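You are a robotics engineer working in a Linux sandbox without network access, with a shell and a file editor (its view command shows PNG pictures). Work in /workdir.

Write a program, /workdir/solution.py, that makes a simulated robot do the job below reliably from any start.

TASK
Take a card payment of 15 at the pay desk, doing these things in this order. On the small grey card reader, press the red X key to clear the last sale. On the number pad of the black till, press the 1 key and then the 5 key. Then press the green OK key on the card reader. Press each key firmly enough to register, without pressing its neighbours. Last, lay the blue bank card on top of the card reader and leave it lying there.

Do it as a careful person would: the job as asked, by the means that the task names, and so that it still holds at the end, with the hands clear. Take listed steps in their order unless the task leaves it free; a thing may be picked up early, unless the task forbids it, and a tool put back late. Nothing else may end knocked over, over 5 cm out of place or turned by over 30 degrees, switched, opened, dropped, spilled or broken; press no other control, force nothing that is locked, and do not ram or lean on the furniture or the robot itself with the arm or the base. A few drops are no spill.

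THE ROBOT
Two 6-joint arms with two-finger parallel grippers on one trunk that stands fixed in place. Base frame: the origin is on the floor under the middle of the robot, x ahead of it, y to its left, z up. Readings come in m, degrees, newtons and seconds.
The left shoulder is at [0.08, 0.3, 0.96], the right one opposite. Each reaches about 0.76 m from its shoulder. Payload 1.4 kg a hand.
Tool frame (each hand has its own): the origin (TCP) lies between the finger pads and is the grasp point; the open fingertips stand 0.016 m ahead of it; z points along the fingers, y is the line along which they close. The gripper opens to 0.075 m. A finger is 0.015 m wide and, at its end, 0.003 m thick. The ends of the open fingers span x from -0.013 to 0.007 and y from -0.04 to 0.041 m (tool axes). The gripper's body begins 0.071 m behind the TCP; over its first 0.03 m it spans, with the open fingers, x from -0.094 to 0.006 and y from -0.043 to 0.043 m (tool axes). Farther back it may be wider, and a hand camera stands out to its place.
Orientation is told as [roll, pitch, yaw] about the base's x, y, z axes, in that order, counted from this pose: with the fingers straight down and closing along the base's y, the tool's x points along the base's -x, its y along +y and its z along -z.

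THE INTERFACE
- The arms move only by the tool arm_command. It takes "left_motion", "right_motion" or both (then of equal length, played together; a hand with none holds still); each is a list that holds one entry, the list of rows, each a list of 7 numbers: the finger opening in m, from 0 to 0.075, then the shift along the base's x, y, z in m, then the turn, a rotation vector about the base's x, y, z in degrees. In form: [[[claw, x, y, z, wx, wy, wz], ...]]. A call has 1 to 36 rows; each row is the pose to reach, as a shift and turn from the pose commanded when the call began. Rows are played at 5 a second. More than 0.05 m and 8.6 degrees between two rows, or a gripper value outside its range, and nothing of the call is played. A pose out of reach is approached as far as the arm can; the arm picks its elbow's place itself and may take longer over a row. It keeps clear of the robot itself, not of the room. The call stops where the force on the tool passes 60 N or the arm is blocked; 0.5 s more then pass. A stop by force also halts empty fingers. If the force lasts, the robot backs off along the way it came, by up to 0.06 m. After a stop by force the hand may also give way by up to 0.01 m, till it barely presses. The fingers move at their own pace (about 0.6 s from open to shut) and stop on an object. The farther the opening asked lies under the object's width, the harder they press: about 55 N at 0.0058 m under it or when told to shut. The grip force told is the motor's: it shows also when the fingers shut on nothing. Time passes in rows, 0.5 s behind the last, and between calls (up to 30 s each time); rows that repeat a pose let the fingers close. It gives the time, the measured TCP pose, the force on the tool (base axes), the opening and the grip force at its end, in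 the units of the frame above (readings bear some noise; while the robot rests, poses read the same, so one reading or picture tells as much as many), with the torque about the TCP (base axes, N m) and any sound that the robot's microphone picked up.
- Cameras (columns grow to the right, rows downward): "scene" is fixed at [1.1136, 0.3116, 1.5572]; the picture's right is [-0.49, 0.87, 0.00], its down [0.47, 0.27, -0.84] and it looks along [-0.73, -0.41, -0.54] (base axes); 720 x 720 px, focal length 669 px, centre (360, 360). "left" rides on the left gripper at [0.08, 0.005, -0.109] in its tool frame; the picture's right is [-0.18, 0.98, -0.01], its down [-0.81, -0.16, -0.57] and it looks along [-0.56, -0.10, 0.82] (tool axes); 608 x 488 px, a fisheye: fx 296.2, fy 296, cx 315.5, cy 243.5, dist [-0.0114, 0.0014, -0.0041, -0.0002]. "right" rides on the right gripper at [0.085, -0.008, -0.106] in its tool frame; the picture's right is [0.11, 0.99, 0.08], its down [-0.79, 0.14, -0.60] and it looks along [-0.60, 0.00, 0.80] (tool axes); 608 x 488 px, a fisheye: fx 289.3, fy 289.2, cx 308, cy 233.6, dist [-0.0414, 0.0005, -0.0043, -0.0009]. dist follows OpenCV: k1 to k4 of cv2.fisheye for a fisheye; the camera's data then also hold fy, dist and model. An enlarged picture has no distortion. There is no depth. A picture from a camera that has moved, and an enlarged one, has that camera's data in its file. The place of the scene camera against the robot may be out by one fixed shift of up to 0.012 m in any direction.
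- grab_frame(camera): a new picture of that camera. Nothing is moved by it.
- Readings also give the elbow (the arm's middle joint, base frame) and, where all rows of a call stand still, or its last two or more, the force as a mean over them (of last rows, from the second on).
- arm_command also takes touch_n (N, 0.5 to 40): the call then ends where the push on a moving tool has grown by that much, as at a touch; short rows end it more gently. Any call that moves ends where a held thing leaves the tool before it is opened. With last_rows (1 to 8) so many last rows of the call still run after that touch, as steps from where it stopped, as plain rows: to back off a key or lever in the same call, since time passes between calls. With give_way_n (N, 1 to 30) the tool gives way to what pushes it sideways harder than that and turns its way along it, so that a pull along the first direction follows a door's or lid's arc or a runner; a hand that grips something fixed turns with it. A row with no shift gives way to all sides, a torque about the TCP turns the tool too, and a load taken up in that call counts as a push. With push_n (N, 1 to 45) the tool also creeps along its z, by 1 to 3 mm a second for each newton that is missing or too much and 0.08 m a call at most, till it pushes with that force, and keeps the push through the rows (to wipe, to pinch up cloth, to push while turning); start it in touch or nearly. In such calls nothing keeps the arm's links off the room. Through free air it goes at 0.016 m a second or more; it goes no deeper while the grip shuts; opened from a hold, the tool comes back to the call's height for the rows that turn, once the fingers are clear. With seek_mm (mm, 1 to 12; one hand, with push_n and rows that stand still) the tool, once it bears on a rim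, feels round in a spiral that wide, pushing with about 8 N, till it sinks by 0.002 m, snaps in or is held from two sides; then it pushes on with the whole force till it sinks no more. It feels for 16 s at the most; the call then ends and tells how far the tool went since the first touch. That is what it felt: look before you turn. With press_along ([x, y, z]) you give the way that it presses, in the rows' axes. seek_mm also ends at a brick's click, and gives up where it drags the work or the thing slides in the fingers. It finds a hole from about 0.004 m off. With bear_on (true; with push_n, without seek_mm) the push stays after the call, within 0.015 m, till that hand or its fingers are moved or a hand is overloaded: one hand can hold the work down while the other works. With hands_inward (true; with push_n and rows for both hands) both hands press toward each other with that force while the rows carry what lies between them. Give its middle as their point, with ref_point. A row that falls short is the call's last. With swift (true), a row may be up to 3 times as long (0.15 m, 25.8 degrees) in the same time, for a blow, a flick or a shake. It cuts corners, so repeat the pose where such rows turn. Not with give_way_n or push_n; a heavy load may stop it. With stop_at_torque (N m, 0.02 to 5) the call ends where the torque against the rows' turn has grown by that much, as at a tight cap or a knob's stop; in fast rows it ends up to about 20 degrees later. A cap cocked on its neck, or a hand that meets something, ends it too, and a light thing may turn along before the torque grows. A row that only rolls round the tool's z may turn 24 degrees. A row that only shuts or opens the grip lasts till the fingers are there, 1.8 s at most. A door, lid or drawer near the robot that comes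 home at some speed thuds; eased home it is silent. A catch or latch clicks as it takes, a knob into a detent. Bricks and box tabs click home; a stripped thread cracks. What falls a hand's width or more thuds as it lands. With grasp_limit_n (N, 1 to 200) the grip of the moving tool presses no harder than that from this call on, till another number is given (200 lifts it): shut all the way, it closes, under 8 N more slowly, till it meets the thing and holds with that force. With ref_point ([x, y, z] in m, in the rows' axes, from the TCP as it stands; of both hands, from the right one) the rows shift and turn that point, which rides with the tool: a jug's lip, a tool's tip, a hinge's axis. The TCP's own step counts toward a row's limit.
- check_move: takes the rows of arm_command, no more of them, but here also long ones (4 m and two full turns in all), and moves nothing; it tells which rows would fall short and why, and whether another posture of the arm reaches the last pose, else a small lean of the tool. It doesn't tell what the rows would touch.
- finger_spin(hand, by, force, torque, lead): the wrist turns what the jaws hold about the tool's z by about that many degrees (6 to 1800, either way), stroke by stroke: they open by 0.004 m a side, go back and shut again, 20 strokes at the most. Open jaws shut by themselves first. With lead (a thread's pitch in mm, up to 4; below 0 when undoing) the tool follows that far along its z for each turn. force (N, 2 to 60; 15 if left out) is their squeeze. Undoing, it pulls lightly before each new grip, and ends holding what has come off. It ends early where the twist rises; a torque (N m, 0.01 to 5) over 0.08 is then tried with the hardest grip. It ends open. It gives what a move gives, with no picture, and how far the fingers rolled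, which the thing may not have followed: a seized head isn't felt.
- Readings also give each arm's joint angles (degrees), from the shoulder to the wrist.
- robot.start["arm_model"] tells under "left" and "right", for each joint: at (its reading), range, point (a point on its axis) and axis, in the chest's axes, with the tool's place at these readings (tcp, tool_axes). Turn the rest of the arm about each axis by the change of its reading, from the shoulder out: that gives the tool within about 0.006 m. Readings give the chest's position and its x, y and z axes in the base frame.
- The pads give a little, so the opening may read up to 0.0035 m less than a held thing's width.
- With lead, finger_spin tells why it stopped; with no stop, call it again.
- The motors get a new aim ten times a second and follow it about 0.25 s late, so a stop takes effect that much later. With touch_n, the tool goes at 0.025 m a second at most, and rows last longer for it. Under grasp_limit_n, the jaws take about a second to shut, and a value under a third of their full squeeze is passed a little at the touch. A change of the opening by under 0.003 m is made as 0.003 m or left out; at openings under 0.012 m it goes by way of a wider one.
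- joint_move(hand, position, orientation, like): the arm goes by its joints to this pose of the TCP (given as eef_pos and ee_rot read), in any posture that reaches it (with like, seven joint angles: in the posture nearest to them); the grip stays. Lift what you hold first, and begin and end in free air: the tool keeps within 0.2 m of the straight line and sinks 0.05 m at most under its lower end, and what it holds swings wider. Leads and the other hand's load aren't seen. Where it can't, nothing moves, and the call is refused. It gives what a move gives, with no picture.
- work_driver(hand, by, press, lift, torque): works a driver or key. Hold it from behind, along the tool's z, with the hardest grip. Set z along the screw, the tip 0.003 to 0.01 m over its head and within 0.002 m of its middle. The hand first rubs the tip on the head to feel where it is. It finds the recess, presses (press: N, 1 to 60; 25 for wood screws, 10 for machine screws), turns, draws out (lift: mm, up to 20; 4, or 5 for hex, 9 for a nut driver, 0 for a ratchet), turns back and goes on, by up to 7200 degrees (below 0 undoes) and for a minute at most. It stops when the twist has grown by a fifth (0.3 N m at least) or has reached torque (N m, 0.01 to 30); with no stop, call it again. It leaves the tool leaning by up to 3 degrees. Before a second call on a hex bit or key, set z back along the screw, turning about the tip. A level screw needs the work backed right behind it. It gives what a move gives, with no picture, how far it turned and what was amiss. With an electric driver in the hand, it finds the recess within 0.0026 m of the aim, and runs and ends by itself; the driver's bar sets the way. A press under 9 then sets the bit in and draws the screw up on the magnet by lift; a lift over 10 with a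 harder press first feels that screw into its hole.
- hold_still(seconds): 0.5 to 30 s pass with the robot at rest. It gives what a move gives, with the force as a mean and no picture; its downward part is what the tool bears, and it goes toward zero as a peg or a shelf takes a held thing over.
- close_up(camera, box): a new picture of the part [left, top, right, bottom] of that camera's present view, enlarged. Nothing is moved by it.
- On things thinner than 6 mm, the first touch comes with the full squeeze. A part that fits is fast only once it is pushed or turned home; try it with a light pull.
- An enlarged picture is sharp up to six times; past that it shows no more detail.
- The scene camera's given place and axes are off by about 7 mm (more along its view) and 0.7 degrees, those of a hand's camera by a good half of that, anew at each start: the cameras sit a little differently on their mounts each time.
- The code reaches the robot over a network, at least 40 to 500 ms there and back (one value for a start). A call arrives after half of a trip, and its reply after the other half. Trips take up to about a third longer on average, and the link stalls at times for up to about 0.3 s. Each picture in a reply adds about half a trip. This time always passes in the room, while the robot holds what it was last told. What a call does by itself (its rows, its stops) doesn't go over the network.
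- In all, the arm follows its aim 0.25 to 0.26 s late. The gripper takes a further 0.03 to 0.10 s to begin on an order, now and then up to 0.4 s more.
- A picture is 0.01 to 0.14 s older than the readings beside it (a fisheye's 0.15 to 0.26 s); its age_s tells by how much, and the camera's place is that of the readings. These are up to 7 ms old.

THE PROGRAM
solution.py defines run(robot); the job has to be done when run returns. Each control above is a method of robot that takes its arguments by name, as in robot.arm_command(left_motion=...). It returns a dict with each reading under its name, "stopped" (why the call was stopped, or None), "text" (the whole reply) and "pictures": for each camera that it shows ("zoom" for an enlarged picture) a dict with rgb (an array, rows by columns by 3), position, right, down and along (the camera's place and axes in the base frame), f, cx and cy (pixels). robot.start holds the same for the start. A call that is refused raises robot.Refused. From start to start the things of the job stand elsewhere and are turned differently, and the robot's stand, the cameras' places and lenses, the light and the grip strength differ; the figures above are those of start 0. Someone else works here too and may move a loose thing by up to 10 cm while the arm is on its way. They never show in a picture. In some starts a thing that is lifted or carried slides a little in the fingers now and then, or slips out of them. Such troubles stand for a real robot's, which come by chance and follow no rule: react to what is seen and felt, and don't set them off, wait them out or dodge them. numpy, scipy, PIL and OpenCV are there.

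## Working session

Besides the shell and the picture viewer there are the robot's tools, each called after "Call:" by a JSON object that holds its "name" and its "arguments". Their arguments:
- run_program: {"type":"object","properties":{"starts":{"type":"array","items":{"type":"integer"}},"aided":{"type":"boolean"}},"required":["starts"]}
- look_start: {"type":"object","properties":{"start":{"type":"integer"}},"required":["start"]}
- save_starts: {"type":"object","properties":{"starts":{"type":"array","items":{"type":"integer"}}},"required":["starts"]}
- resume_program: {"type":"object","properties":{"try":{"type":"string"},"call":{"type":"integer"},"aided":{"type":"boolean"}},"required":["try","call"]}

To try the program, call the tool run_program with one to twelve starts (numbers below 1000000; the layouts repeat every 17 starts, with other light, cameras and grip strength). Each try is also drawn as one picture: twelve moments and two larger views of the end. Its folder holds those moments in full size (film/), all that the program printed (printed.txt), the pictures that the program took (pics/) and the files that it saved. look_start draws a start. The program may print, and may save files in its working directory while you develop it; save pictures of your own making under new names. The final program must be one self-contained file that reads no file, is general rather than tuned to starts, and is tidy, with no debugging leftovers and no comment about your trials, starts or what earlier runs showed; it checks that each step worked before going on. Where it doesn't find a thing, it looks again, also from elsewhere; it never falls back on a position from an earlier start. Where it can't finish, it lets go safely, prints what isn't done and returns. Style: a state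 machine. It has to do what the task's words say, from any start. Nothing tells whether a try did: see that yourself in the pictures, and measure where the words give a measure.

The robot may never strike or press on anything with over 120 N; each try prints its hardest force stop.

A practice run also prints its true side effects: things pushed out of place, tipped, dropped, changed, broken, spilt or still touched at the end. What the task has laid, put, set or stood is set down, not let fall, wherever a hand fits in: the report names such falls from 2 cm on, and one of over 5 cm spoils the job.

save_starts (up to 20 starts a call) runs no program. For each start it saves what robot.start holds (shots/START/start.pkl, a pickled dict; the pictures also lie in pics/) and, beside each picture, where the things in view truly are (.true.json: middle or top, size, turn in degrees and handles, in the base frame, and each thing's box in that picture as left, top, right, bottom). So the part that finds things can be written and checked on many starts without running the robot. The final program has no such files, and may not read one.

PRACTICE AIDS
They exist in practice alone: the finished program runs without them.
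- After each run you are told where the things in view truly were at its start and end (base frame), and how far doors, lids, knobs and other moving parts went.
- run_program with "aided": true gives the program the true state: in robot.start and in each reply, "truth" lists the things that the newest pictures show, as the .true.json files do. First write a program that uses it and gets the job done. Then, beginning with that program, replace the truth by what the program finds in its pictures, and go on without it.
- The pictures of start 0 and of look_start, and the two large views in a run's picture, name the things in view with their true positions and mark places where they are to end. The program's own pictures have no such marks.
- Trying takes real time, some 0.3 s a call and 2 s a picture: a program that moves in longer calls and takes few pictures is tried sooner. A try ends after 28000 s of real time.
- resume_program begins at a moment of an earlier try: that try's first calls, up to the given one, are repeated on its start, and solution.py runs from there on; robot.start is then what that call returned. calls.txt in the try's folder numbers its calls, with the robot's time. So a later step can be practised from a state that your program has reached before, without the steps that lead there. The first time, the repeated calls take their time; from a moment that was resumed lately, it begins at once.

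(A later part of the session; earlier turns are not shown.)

View /workdir/dev/m0.png

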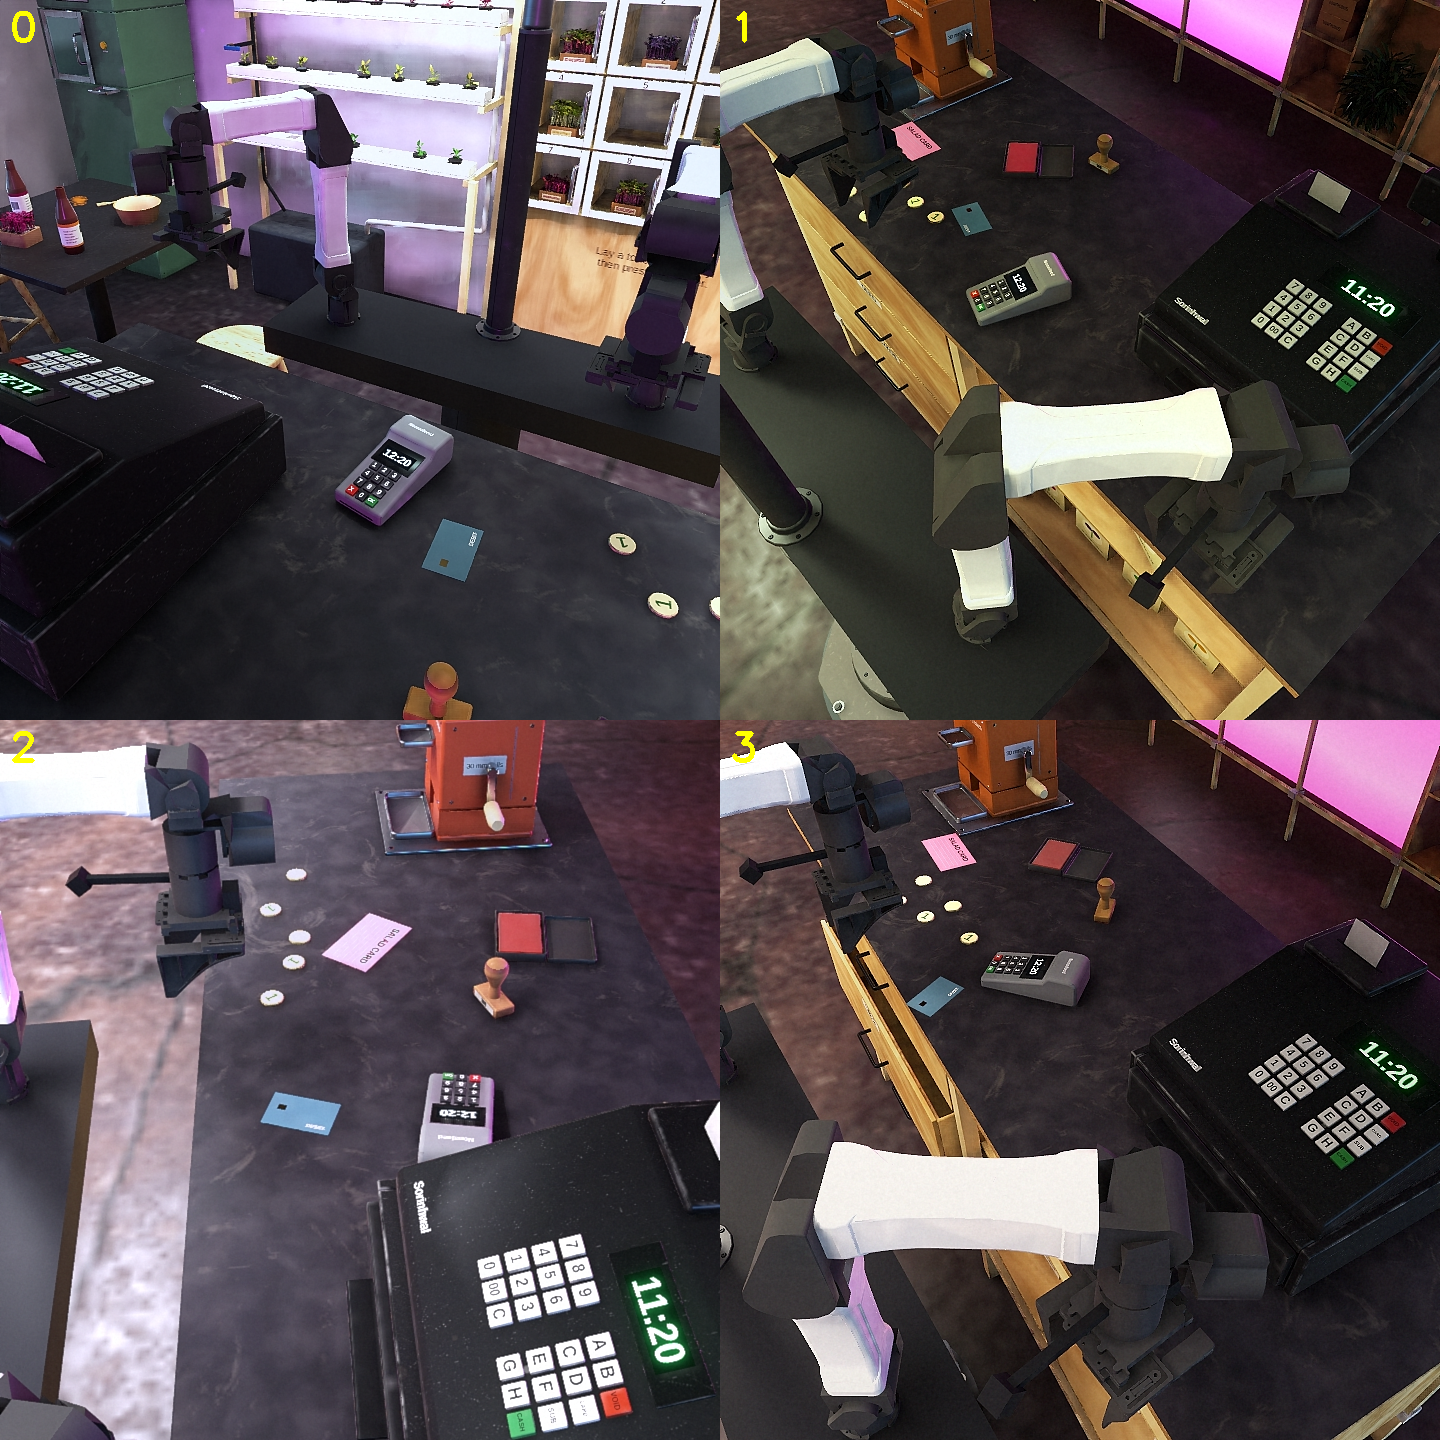

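View /workdir/dev/m1.png

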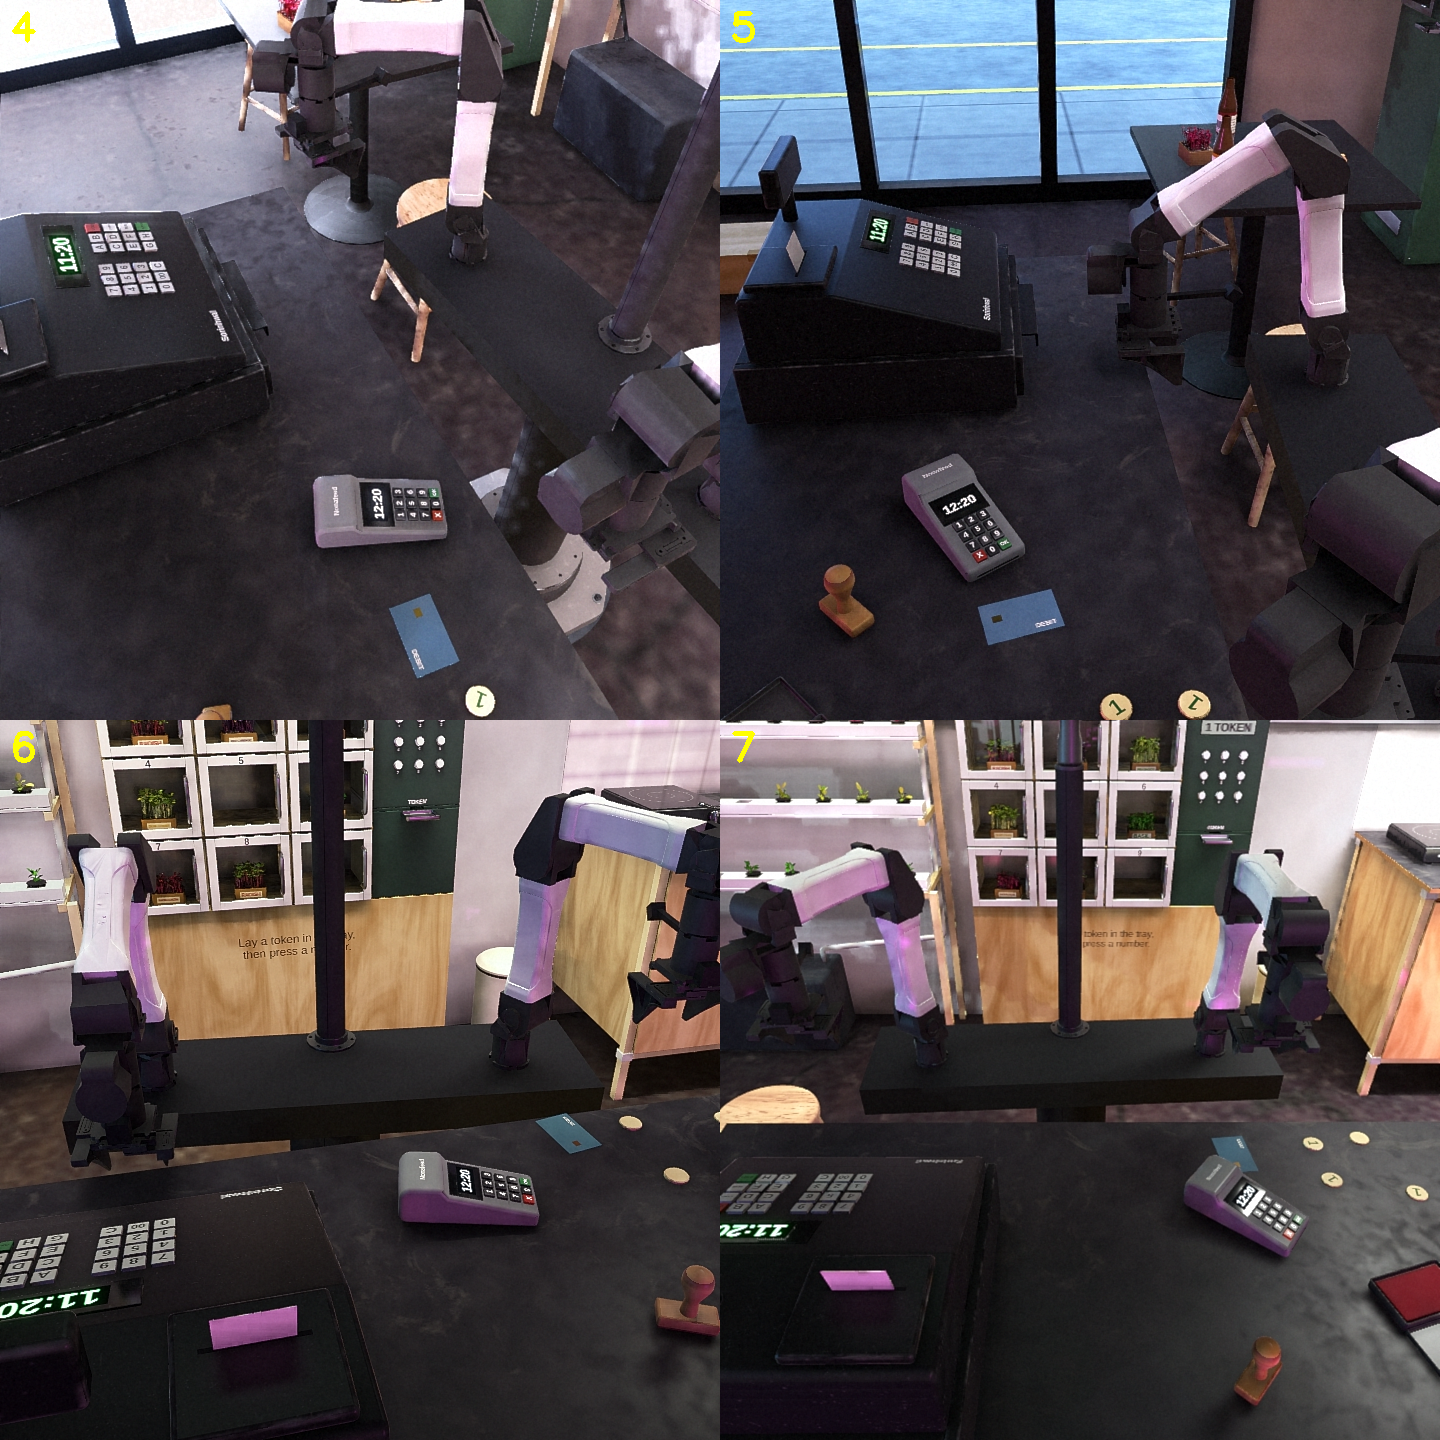

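View /workdir/dev/m2.png

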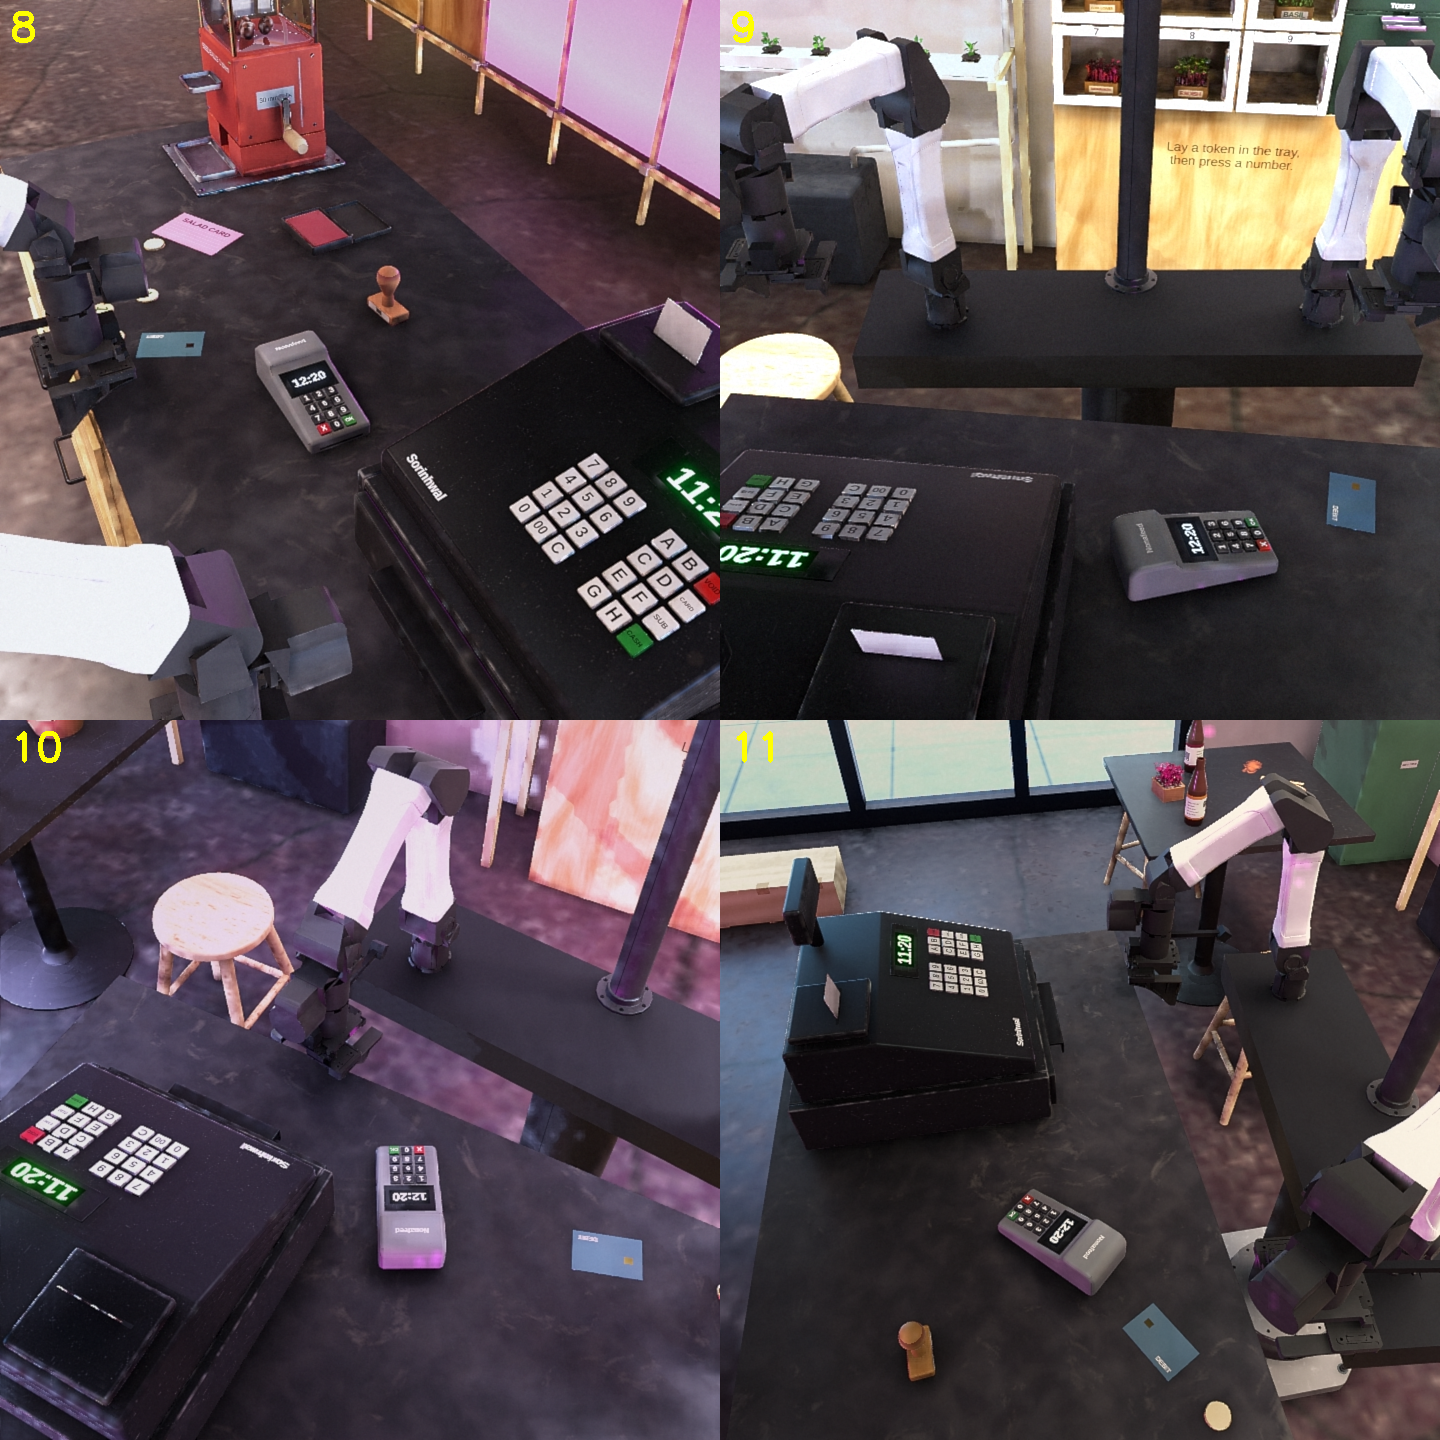

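View /workdir/dev/m3.png

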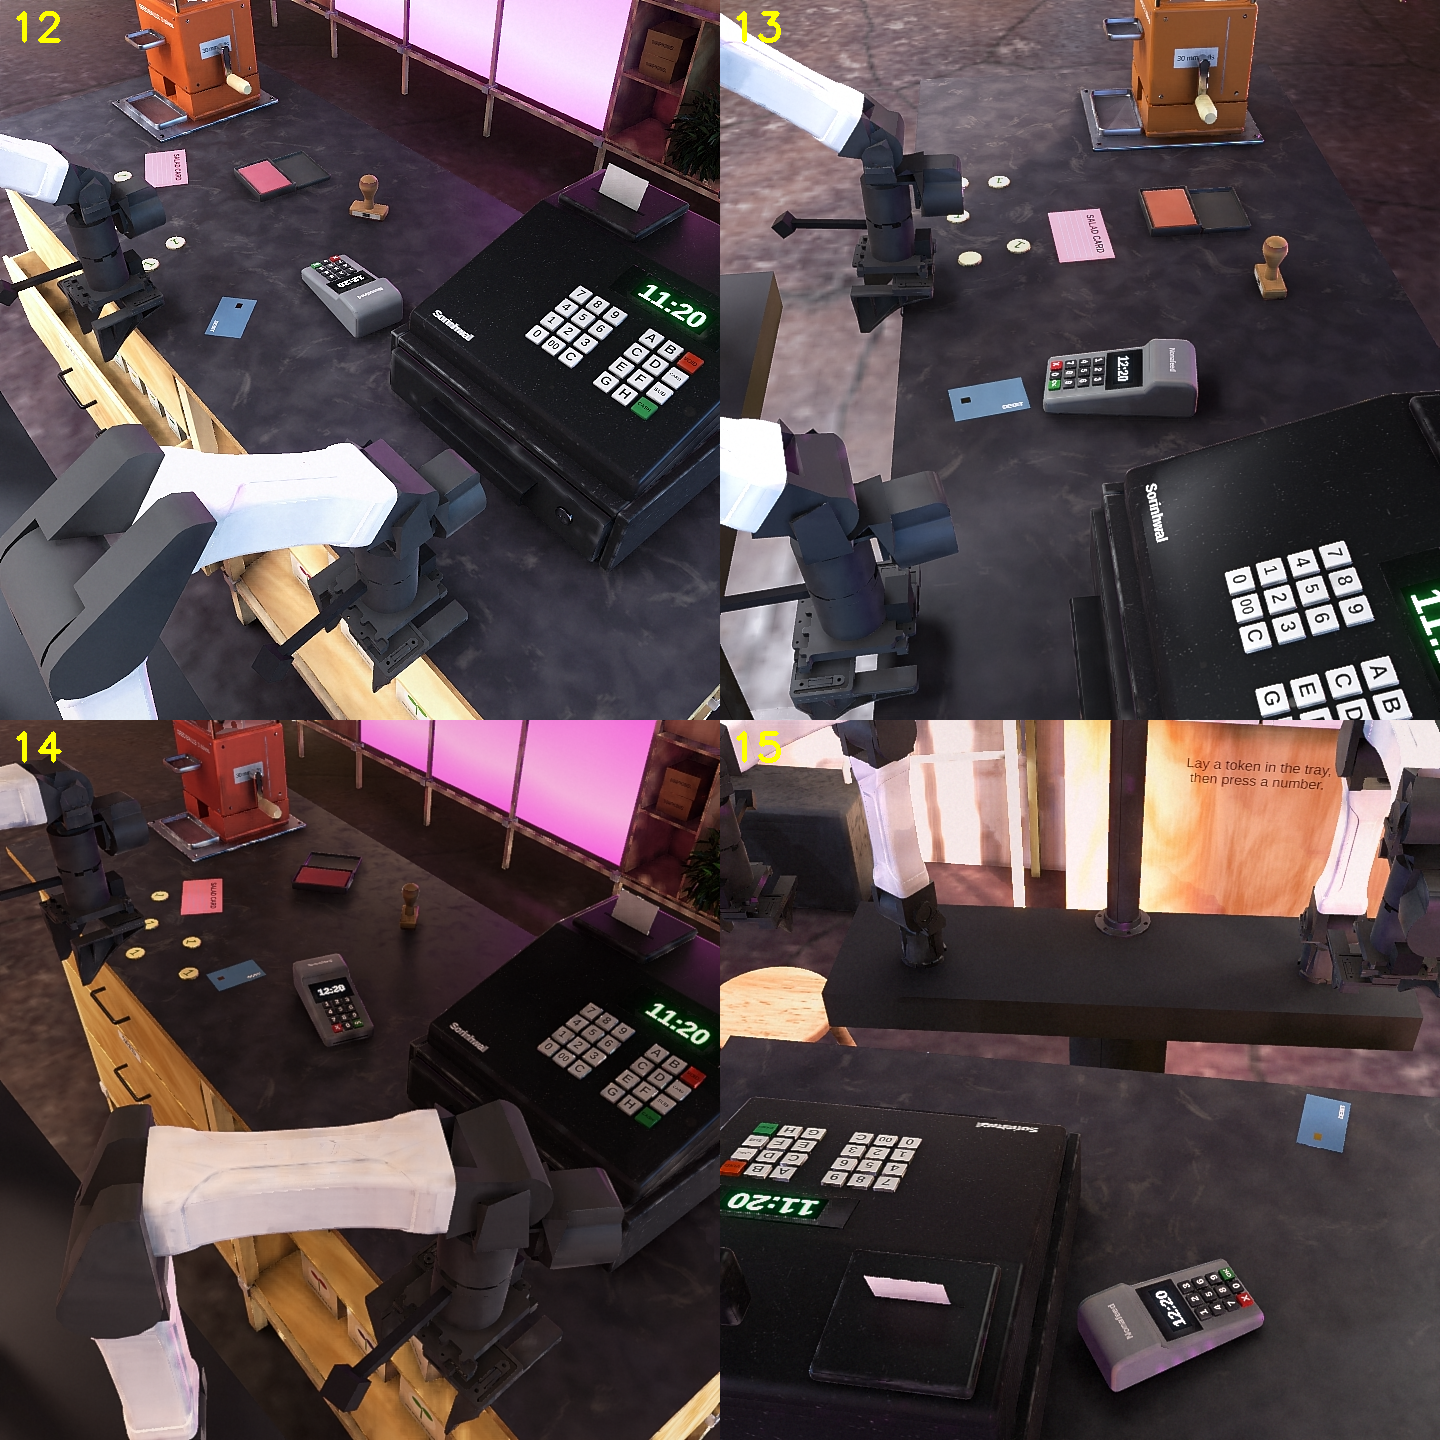

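```bash
cd /workdir; cat > dev/base0.py <<'E'
import numpy as np, cv2, pickle, time
from scipy.spatial.transform import Rotation as Rot
from scipy.optimize import least_squares
np.set_printoptions(precision=4,suppress=True,linewidth=170)
DOWN=np.diag([-1.,1.,-1.])
def rpy(r,p,y): return Rot.from_euler('xyz',[r,p,y],degrees=True).as_matrix()@DOWN
def to_rpy(R): return Rot.from_matrix(R@DOWN).as_euler('xyz',degrees=True)
class Arm:
    def __init__(s,robot,side):
        s.robot=robot;s.side=side;s.r=robot.start;s.claw=0.075
    @property
    def p(s): return np.array(s.r[s.side+'_eef_pos'])
    @property
    def R(s): return rpy(*s.r[s.side+'_ee_rot'])
    @property
    def F(s): return np.array(s.r[s.side+'_contact_force'])
    @property
    def q(s): return np.array(s.r[s.side+'_joint angles'])
    def play(s,rows,**k):
        s.r=s.robot.arm_command(**{s.side+'_motion':[[[float(v) for v in r] for r in rows]]},**k); return s.r
    def shift(s,d,w=(0,0,0),step=0.03,hold=0,**k):
        d=np.array(d,float);w=np.array(w,float)
        n=int(max(1,np.ceil(np.linalg.norm(d)/step),np.ceil(np.linalg.norm(w)/7)))
        return s.play([[s.claw,*(d*min(i,n)/n),*(w*min(i,n)/n)] for i in range(1,n+1+hold)],**k)
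    def go(s,p,R=None,**k):
        w=(0,0,0) if R is None else Rot.from_matrix(R@s.R.T).as_rotvec(degrees=True)
        return s.shift(np.array(p)-s.p,w,**k)
    def log(s,t=''):
        print(t,'t',s.r['time'],'p',s.p,s.r[s.side+'_ee_rot'],'F',s.F,'q',s.q,'w',s.r[s.side+'_grip_width'],s.r['stopped'])
def truth(r):
    t=r['truth']
    return {o['name']:o for o in (t['things'] if isinstance(t,dict) else t)}
E
cat dev/base0.py > solution.py; cat >> solution.py <<'E'
def run(robot):
    S={}
    print([m for m in dir(robot) if not m.startswith('_')])
    T=truth(robot.start)
    L=Arm(robot,'left');Rr=Arm(robot,'right')
    r=robot.close_up(camera='left',box=[190,170,450,380]); S['open']=r; print(r['text'],r.keys(),{k:(v if k!='rgb' else v.shape) for k,v in r['pictures']['zoom'].items()})
    L.claw=0; r=L.shift([0,0,0],hold=3); print(r['text'],r.keys(),list(r['pictures']))
    S['shut']=robot.close_up(camera='left',box=[190,170,450,380])
    k=np.array(T['card reader cancel key']['handles'][0])
    print(robot.check_move(left_motion=[[[0,0.25,-0.3,0,0,0,0],[0,0.45,-0.3,0,0,0,0]]]))
    tgt=k+[0,0,0.08];R=rpy(0,-20,-30)
    for i in range(4):
        L.go(tgt,R);L.log(L.p-tgt)
    S['f1']=robot.grab_frame(camera='left');S['f1r']=L.r
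    S['z1']=robot.close_up(camera='left',box=[200,80,440,320])
    for ax in range(3):
        for sg in (1,-1,-1,1):
            for i in range(3):
                d=np.zeros(3);d[ax]=sg*0.002;p0=L.p;L.shift(d);print(ax,sg,(L.p-p0)*1000,L.F)
    S['s1']=robot.close_up(camera='scene',box=[300,380,470,550])
    k=np.array(T['till one key']['handles'][0])
    Rr.claw=0
    Rr.go([0.35,-0.35,1.13],rpy(0,-35,0));Rr.log()
    tgt=k+[-0.02,-0.02,0.07];R=rpy(0,-35,0)
    for i in range(3):
        Rr.go(tgt,R);Rr.log(Rr.p-tgt)
    S['f2']=robot.grab_frame(camera='right');S['f2r']=Rr.r
    S['z2']=robot.close_up(camera='right',box=[130,80,430,330])
    pickle.dump(S,open('S.pkl','wb'))
E
```

```text
(no output)
```

Call:
{"name": "run_program", "arguments": {"starts": [0], "aided": true}}

```text
start 0: the program ran to its end; ended at 43 s after 53 calls; force stops 0; side effects: none; picture: runs/002_start0/film.png
truly, at the start (base frame, m): card reader cancel key middle [0.557, -0.003, 0.924], slid to -0.0 (shut 0.0, open 0.002); till one key middle [0.65, -0.27, 1.061], slid to -0.0 (shut 0.0, open 0.002); till five key middle [0.672, -0.295, 1.068], slid to -0.0 (shut 0.0, open 0.002); card reader enter key middle [0.563, 0.029, 0.924], slid to -0.0 (shut 0.0, open 0.002); bank card middle [0.565, 0.144, 0.9], turned -175.0 degrees; card reader middle [0.488, 0.027, 0.926], turned 79.0 degrees; salad token middle [0.461, 0.325, 0.902], turned -66.0 degrees; salad token middle [0.532, 0.382, 0.902], turned -169.0 degrees; salad token middle [0.506, 0.444, 0.902], turned -104.0 degrees; salad token middle [0.506, 0.517, 0.902], turned -148.0 degrees; card reader five key middle [0.528, 0.019, 0.93], slid to -0.0 (shut 0.0, open 0.002); salad token middle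 [0.428, 0.629, 0.902], turned -131.0 degrees; till cash key middle [0.623, -0.414, 1.053], slid to -0.0 (shut 0.0, open 0.002); index card middle [0.603, 0.526, 0.901], turned -46.0 degrees
truly, at the end (base frame, m): card reader cancel key middle [0.557, -0.003, 0.924], slid to -0.0 (shut 0.0, open 0.002); till one key middle [0.65, -0.27, 1.061], slid to -0.0 (shut 0.0, open 0.002); till five key middle [0.672, -0.295, 1.068], slid to -0.0 (shut 0.0, open 0.002); card reader enter key middle [0.563, 0.029, 0.924], slid to -0.0 (shut 0.0, open 0.002); bank card middle [0.565, 0.144, 0.9], turned -175.0 degrees; card reader middle [0.488, 0.027, 0.926], turned 79.0 degrees; card reader five key middle [0.528, 0.019, 0.93], slid to -0.0 (shut 0.0, open 0.002); till cash key middle [0.623, -0.414, 1.053], slid to -0.0 (shut 0.0, open 0.002); till void key middle [0.691, -0.416, 1.075], slid to -0.0 (shut 0.0, open 0.002); salad token middle [0.461, 0.325, 0.902], turned -66.0 degrees; till cash drawer middle [0.674, -0.296, 0.936], slid to 0.0 (shut 0.0, open 0.3); salad token middle [0.532, 0.382, 0.902], turned -169.0 degrees; rubber stamp middle [0.769, 0.209, 0.939], turned -80.0 degrees; salad token middle [0.506, 0.444, 0.902], turned -104.0 degrees; ink pad middle [0.782, 0.387, 0.908], turned -100.0 degrees
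truly, parts that move: card reader cancel key slides from 0 (shut) to 2 (open) mm: -0 at the start, -0 to -0 on the way, -0 at the end; till one key slides from 0 (shut) to 2 (open) mm: -0 at the start, -0 to -0 on the way, -0 at the end; till five key slides from 0 (shut) to 2 (open) mm: -0 at the start, -0 to -0 on the way, -0 at the end; card reader enter key slides from 0 (shut) to 2 (open) mm: -0 at the start, -0 to -0 on the way, -0 at the end; card reader five key slides from 0 (shut) to 2 (open) mm: -0 at the start, -0 to -0 on the way, -0 at the end; till cash key slides from 0 (shut) to 2 (open) mm: -0 at the start, -0 to -0 on the way, -0 at the end; till cash drawer slides from 0 (shut) to 300 (open) mm: 0 at the start, 0 to 0 on the way, 0 at the end; till void key slides from 0 (shut) to 2 (open) mm: -0 at the start, -0 to -0 on the way, -0 at the end
 1.0182] [-1.7, -16.7, -17.5] F [-8.5  3.8 -6.6] q [23.5 40.8  0.  39.3 83.1 90.   5.8] w 0.0 None
[-0.0789  0.1104  0.0137] t 5.4 p [0.4781 0.1074 1.0197] [-1.9, -18.2, -18.2] F [-7.4  3.1 -5.9] q [24.2 42.4  0.  36.4 83.  90.   5.7] w 0.0 None
[-0.0726  0.1032  0.0116] t 6.2 p [0.4844 0.1002 1.0176] [-1.8, -19.1, -18.9] F [-11.3   5.5  -7.9] q [24.7 44.2  0.  33.7 82.9 90.1  5.5] w 0.0 None
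[-0.0695  0.0961  0.0092] t 7.0 p [0.4875 0.0931 1.0152] [-1.5, -19.7, -19.7] F [-11.    5.4  -8. ] q [25.4 45.6  0.  31.9 82.8 90.4  5.4] w 0.0 None
0 1 [ 3.2 -0.9  0.1] [-0.4  0.3 -1.8]
0 1 [-0.1 -0.1 -0.2] [-1.2  1.  -1.4]
0 1 [0. 0. 0.] [-1.2  0.5 -2.1]
0 -1 [-5.3  2.2 -9.8] [ 4.8 -1.3  0.2]
0 -1 [-4.4  0.5 -1.6] [ 5.3 -1.8  1. ]
0 -1 [-4.1  0.3 -1.4] [ 5.7 -2.2  1.8]
0 -1 [-7.5  2.3 -0.1] [ 9.4 -5.3  3.4]
0 -1 [-3.5  0.2  0.2] [ 5.3 -3.   1.4]
0 -1 [-5.   1.6  0.2] [ 6.9 -2.1  3.6]
0 1 [ 2.5 -1.1  3. ] [-3.5  0.9 -1.9]
0 1 [ 3.4 -1.8  5.7] [-5.2  3.6 -3.2]
0 1 [ 5.3 -1.8  1. ] [-5.2  2.6 -4.5]
1 1 [-0.2  1.1 -0.9] [ 0.3 -0.7  0.6]
1 1 [ 0.   2.  -1.6] [ 0.7 -0.9 -0.5]
1 1 [-2.5  3.6 -5.1] [ 4.5 -2.8  1.8]
1 -1 [-0.3 -0.9 -0.2] [ 1.6 -0.8 -0.2]
1 -1 [ 1.1 -1.7  1.8] [-8.6  3.7 -5.3]
1 -1 [ 2.6 -2.   4.1] [-5.   3.3 -3.2]
1 -1 [ 0.2 -2.1  0.8] [-6.7  4.  -4.3]
1 -1 [ 0.2 -2.9  0. ] [-7.3  2.2 -4.4]
1 -1 [ 1.7 -2.8  0.9] [-3.6  4.1 -3.1]
1 1 [ 0.2  0.7 -0.2] [-4.8  3.1 -3.8]
1 1 [-0.8  1.4 -2.3] [ 1.9 -1.5  0.7]
1 1 [-1.3  2.2 -3.4] [ 4.7 -3.1  1.9]
2 1 [-0.1 -0.5  0.3] [-7.   4.2 -6.1]
2 1 [ 2.4 -1.2  5.1] [-6.   3.2 -5.2]
2 1 [ 2.8 -1.4  4.5] [-6.5  2.5 -4.5]
2 -1 [1.2 1.8 0.1] [-3.2  1.4 -2.7]
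2 -1 [-1.9  0.9 -3.9] [ 1.4 -0.6  0.7]
2 -1 [-4.4  1.  -7.2] [-6.7  3.9 -4.4]
2 -1 [-3.3  2.1 -5.5] [ 6.7 -2.5  2.3]
2 -1 [-0.6  0.8 -0.7] [ 8.8 -5.4  3.1]
2 -1 [-1.5  0.4 -2.1] [ 4.6 -3.8  2.5]
2 1 [-0.2  0.4  0. ] [-0.9  0.5 -4.1]
2 1 [ 0.8 -1.   1.8] [-0.8 -0.3 -1.9]
2 1 [ 3.  -1.2  4.8] [-3.7  1.7 -3.9]
 t 38.6 p [ 0.3496 -0.3499  1.1254] [0.4, -33.8, 0.1] F [-2.6 -1.5 -5.6] q [-12.4  -8.2   0.   81.3  73.9  82.8 -10.4] w 0.0 None
[-0.108  -0.0221  0.0043] t 40.6 p [ 0.521  -0.3121  1.1363] [-0.2, -36.9, 0.2] F [-5.1 -0.8 -1.4] q [-1.7 38.4  0.  17.2 87.6 89.1 -1.5] w 0.0 None
[-0.105  -0.0215  0.0014] t 41.4 p [ 0.524  -0.3115  1.1334] [-0.3, -36.8, 0.1] F [-1.6  0.  -0.4] q [-1.6 39.4  0.  16.2 87.7 89.3 -1.3] w 0.0 None
[-0.1033 -0.021   0.0009] t 42.2 p [ 0.5257 -0.311   1.1329] [-0.3, -36.9, 0.1] F [-2.   0.2  0. ] q [-1.5 40.1  0.  15.  88.  89.3 -1.3] w 0.0 None
```

```bash
cd /workdir; ls runs/002_start0 runs/002_start0/pics; head -c 4500 runs/002_start0/printed.txt; head -8 runs/002_start0/calls.txt | cut -c1-200
```

```text
runs/002_start0:
S.pkl
calls.txt
film
film.png
pics
printed.txt
solution.py

runs/002_start0/pics:
000_left.json
000_left.png
000_right.json
000_right.png
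000_scene.json
000_scene.png
001_zoom.json
001_zoom.png
003_zoom.json
003_zoom.png
010_left.json
010_left.png
011_zoom.json
011_zoom.png
053_zoom.json
053_zoom.png
059_right.json
059_right.png
060_zoom.json
060_zoom.png
['Refused', 'start']
2.00 times; it has an f, cx and cy of its own dict_keys(['stopped', 'text', '2.00 times; it has an f, cx and cy of its own', 'truth', 'pictures']) {'position': array([0.2278, 0.3046, 1.1384]), 'right': array([0.193 , 0.981 , 0.0216]), 'down': array([ 0.7922, -0.1687,  0.5864]), 'along': array([ 0.5789, -0.0961, -0.8097]), 'f': 592.6, 'cx': 291.5, 'cy': 224.4, 'age_s': 0.199, 'rgb': (608, 608, 3)}
time: 2.0
left_eef_pos: [0.3103, 0.2996, 1.0327]
left_ee_rot: [0.4, -1.2, -0.7]
left_contact_force: [0.6, 0.0, -0.2]
left_mean force: [0.05, -0.26, -0.05]
left_torque: [0.03, -0.03, 0.02]
left_grip_width: 0.0
left_grip_force: 40.3
left_joint angles: [0.4, 4.8, 0.0, 87.3, 86.7, 90.4, -0.3]
left_elbow: [0.1019, 0.3, 1.2229]
right_eef_pos: [0.2366, -0.4625, 1.0342]
right_ee_rot: [-0.4, 0.0, -0.3]
right_contact_force: [1.1, -0.2, 0.2]
right_mean force: [0.05, 0.01, 0.25]
right_torque: [-0.01, 0.01, 0.02]
right_grip_width: 0.0751
right_grip_force: 0.1
right_joint angles: [-36.2, 1.3, 0.0, 90.8, 87.6, 90.3, -35.9]
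right_elbow: [0.0809, -0.3149, 1.2241]
left joints allow a turn about the tool's z of: [120.0, -120.0]
chest position: [-0.0, 0.0, 0.96]
chest axes: [[1.0, 0.0, 0.0], [0.0, 1.0, 0.0], [0.0, 0.0, 1.0]] dict_keys(['stopped', 'text', 'time', 'left_eef_pos', 'left_ee_rot', 'left_contact_force', 'left_mean force', 'left_torque', 'left_grip_width', 'left_grip_force', 'left_joint angles', 'left_elbow', 'right_eef_pos', 'right_ee_rot', 'right_contact_force', 'right_mean force', 'right_torque', 'right_grip_width', 'right_grip_force', 'right_joint angles', 'right_elbow', "left joints allow a turn about the tool's z of", 'chest position', 'chest axes', 'truth', 'pictures']) []
{'stopped': None, 'text': 'left hand would fall short: row 1, 2 (row 1: joint 4 at its end (1 is at the shoulder); short by 0.33 m and 0.0 degrees; no clear posture reaches the last pose from here)', 'left hand would fall short': 'row 1, 2 (row 1: joint 4 at its end (1 is at the shoulder); short by 0.33 m and 0.0 degrees; no clear posture reaches the last pose from here)', 'truth': [{'name': 'card reader cancel key', 'centre': [0.557, -0.003, 0.924], 'handles': [[0.557, -0.003, 0.926]], 'moves': 'slides', 'axis': [-0.18, 0.04, -0.98], 'now': -0.0, 'shut_open': [0.0, 0.002]}, {'name': 'till one key', 'centre': [0.65, -0.27, 1.061], 'handles': [[0.649, -0.27, 1.062]], 'moves': 'slides', 'axis': [0.3, -0.01, -0.95], 'now': -0.0, 'shut_open': [0.0, 0.002]}, {'name': 'till five key', 'centre': [0.672, -0.295, 1.068], 'handles': [[0.672, -0.295, 1.07]], 'moves': 'slides', 'axis': [0.3, -0.01, -0.95], 'now': -0.0, 'shut_open': [0.0, 0.002]}, {'name': 'card reader enter key', 'centre': [0.563, 0.029, 0.924], 'handles': [[0.564, 0.029, 0.926]], 'moves': 'slides', 'axis': [-0.18, 0.04, -0.98], 'now': -0.0, 'shut_open':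 [0.0, 0.002]}, {'name': 'bank card', 'centre': [0.565, 0.144, 0.9], 'size': [0.086, 0.054, 0.001], 'yaw': -175.0, 'tilt': 0, 'foot_top_z': [0.9, 0.9]}, {'name': 'card reader', 'centre': [0.488, 0.027, 0.926], 'size': [0.08, 0.17, 0.053], 'yaw': 79.0, 'tilt': 0, 'foot_top_z': [0.9, 0.953]}, {'name': 'salad token', 'centre': [0.461, 0.325, 0.902], 'size': [0.032, 0.032, 0.005], 'yaw': -66.0, 'tilt': 0, 'foot_top_z': [0.9, 0.905]}, {'name': 'salad token', 'centre': [0.532, 0.382, 0.902], 'size': [0.032, 0.032, 0.005], 'yaw': -169.0, 'tilt': 0, 'foot_top_z': [0.9, 0.905]}, {'name': 'salad token', 'centre': [0.506, 0.444, 0.902], 'size': [0.032, 0.032, 0.005], 'yaw': -104.0, 'tilt': 0, 'foot_top_z': [0.9, 0.905]}, {'name': 'salad token', 'centre': [0.506, 0.517, 0.902], 'size': [0.032, 0.032, 0.005], 'yaw': -148.0, 'tilt': 0, 'foot_top_z': [0.9, 0.905]}, {'name': 'card reader five key', 'centre': [0.528, 0.019, 0.93], 'handles': [[0.529, 0.019, 0.932]], 'moves': 'slides', 'axis': [-0.18, 0.04, -0.98], 'now': -0.0, 'shut_open': [0.0, 0.002]}, {'name': 'salad token', 'centre': [0.428, 0.629, 0.902], 'size': [0.032, 0.032, 0.005], 'yaw': -131.0, 'tilt': 0, 'foot_top_z': [0.9, 0.905]}, {'name': 'till cash key', 'centre': [0.623, -0.414, 1.053], 'handles': [[0.622, -0.414, 1.055]], 'moves': 'slides', 'axis': [0.3, -0.01, -0.95], 'now': -0.0, 'shut_open': [0.0, 0.002]}, {'name': 'index card', 'centre': [0.603, 0.526, 0.901], 'size': [0.127, 0.076, 0.002], 'yaw': -46.0, 'tilt': 0, 'foot_top_z': [0.9, 0.902]}], 'pictures': {}}
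[-0.0851  0.1188  0.0122] t 4.6 p [0.4719 0.1158 1.0182] [-1.7, -16.7, -17.5] F [-8.5  3.8 -6.6] q [23.5 40.8  0.  39.3 81 0.1 s close_up
2 2.0 s arm_command
3 2.0 s close_up
4 2.2 s check_move
5 4.6 s arm_command
6 5.4 s arm_command
7 6.2 s arm_command
8 7.0 s arm_command
```

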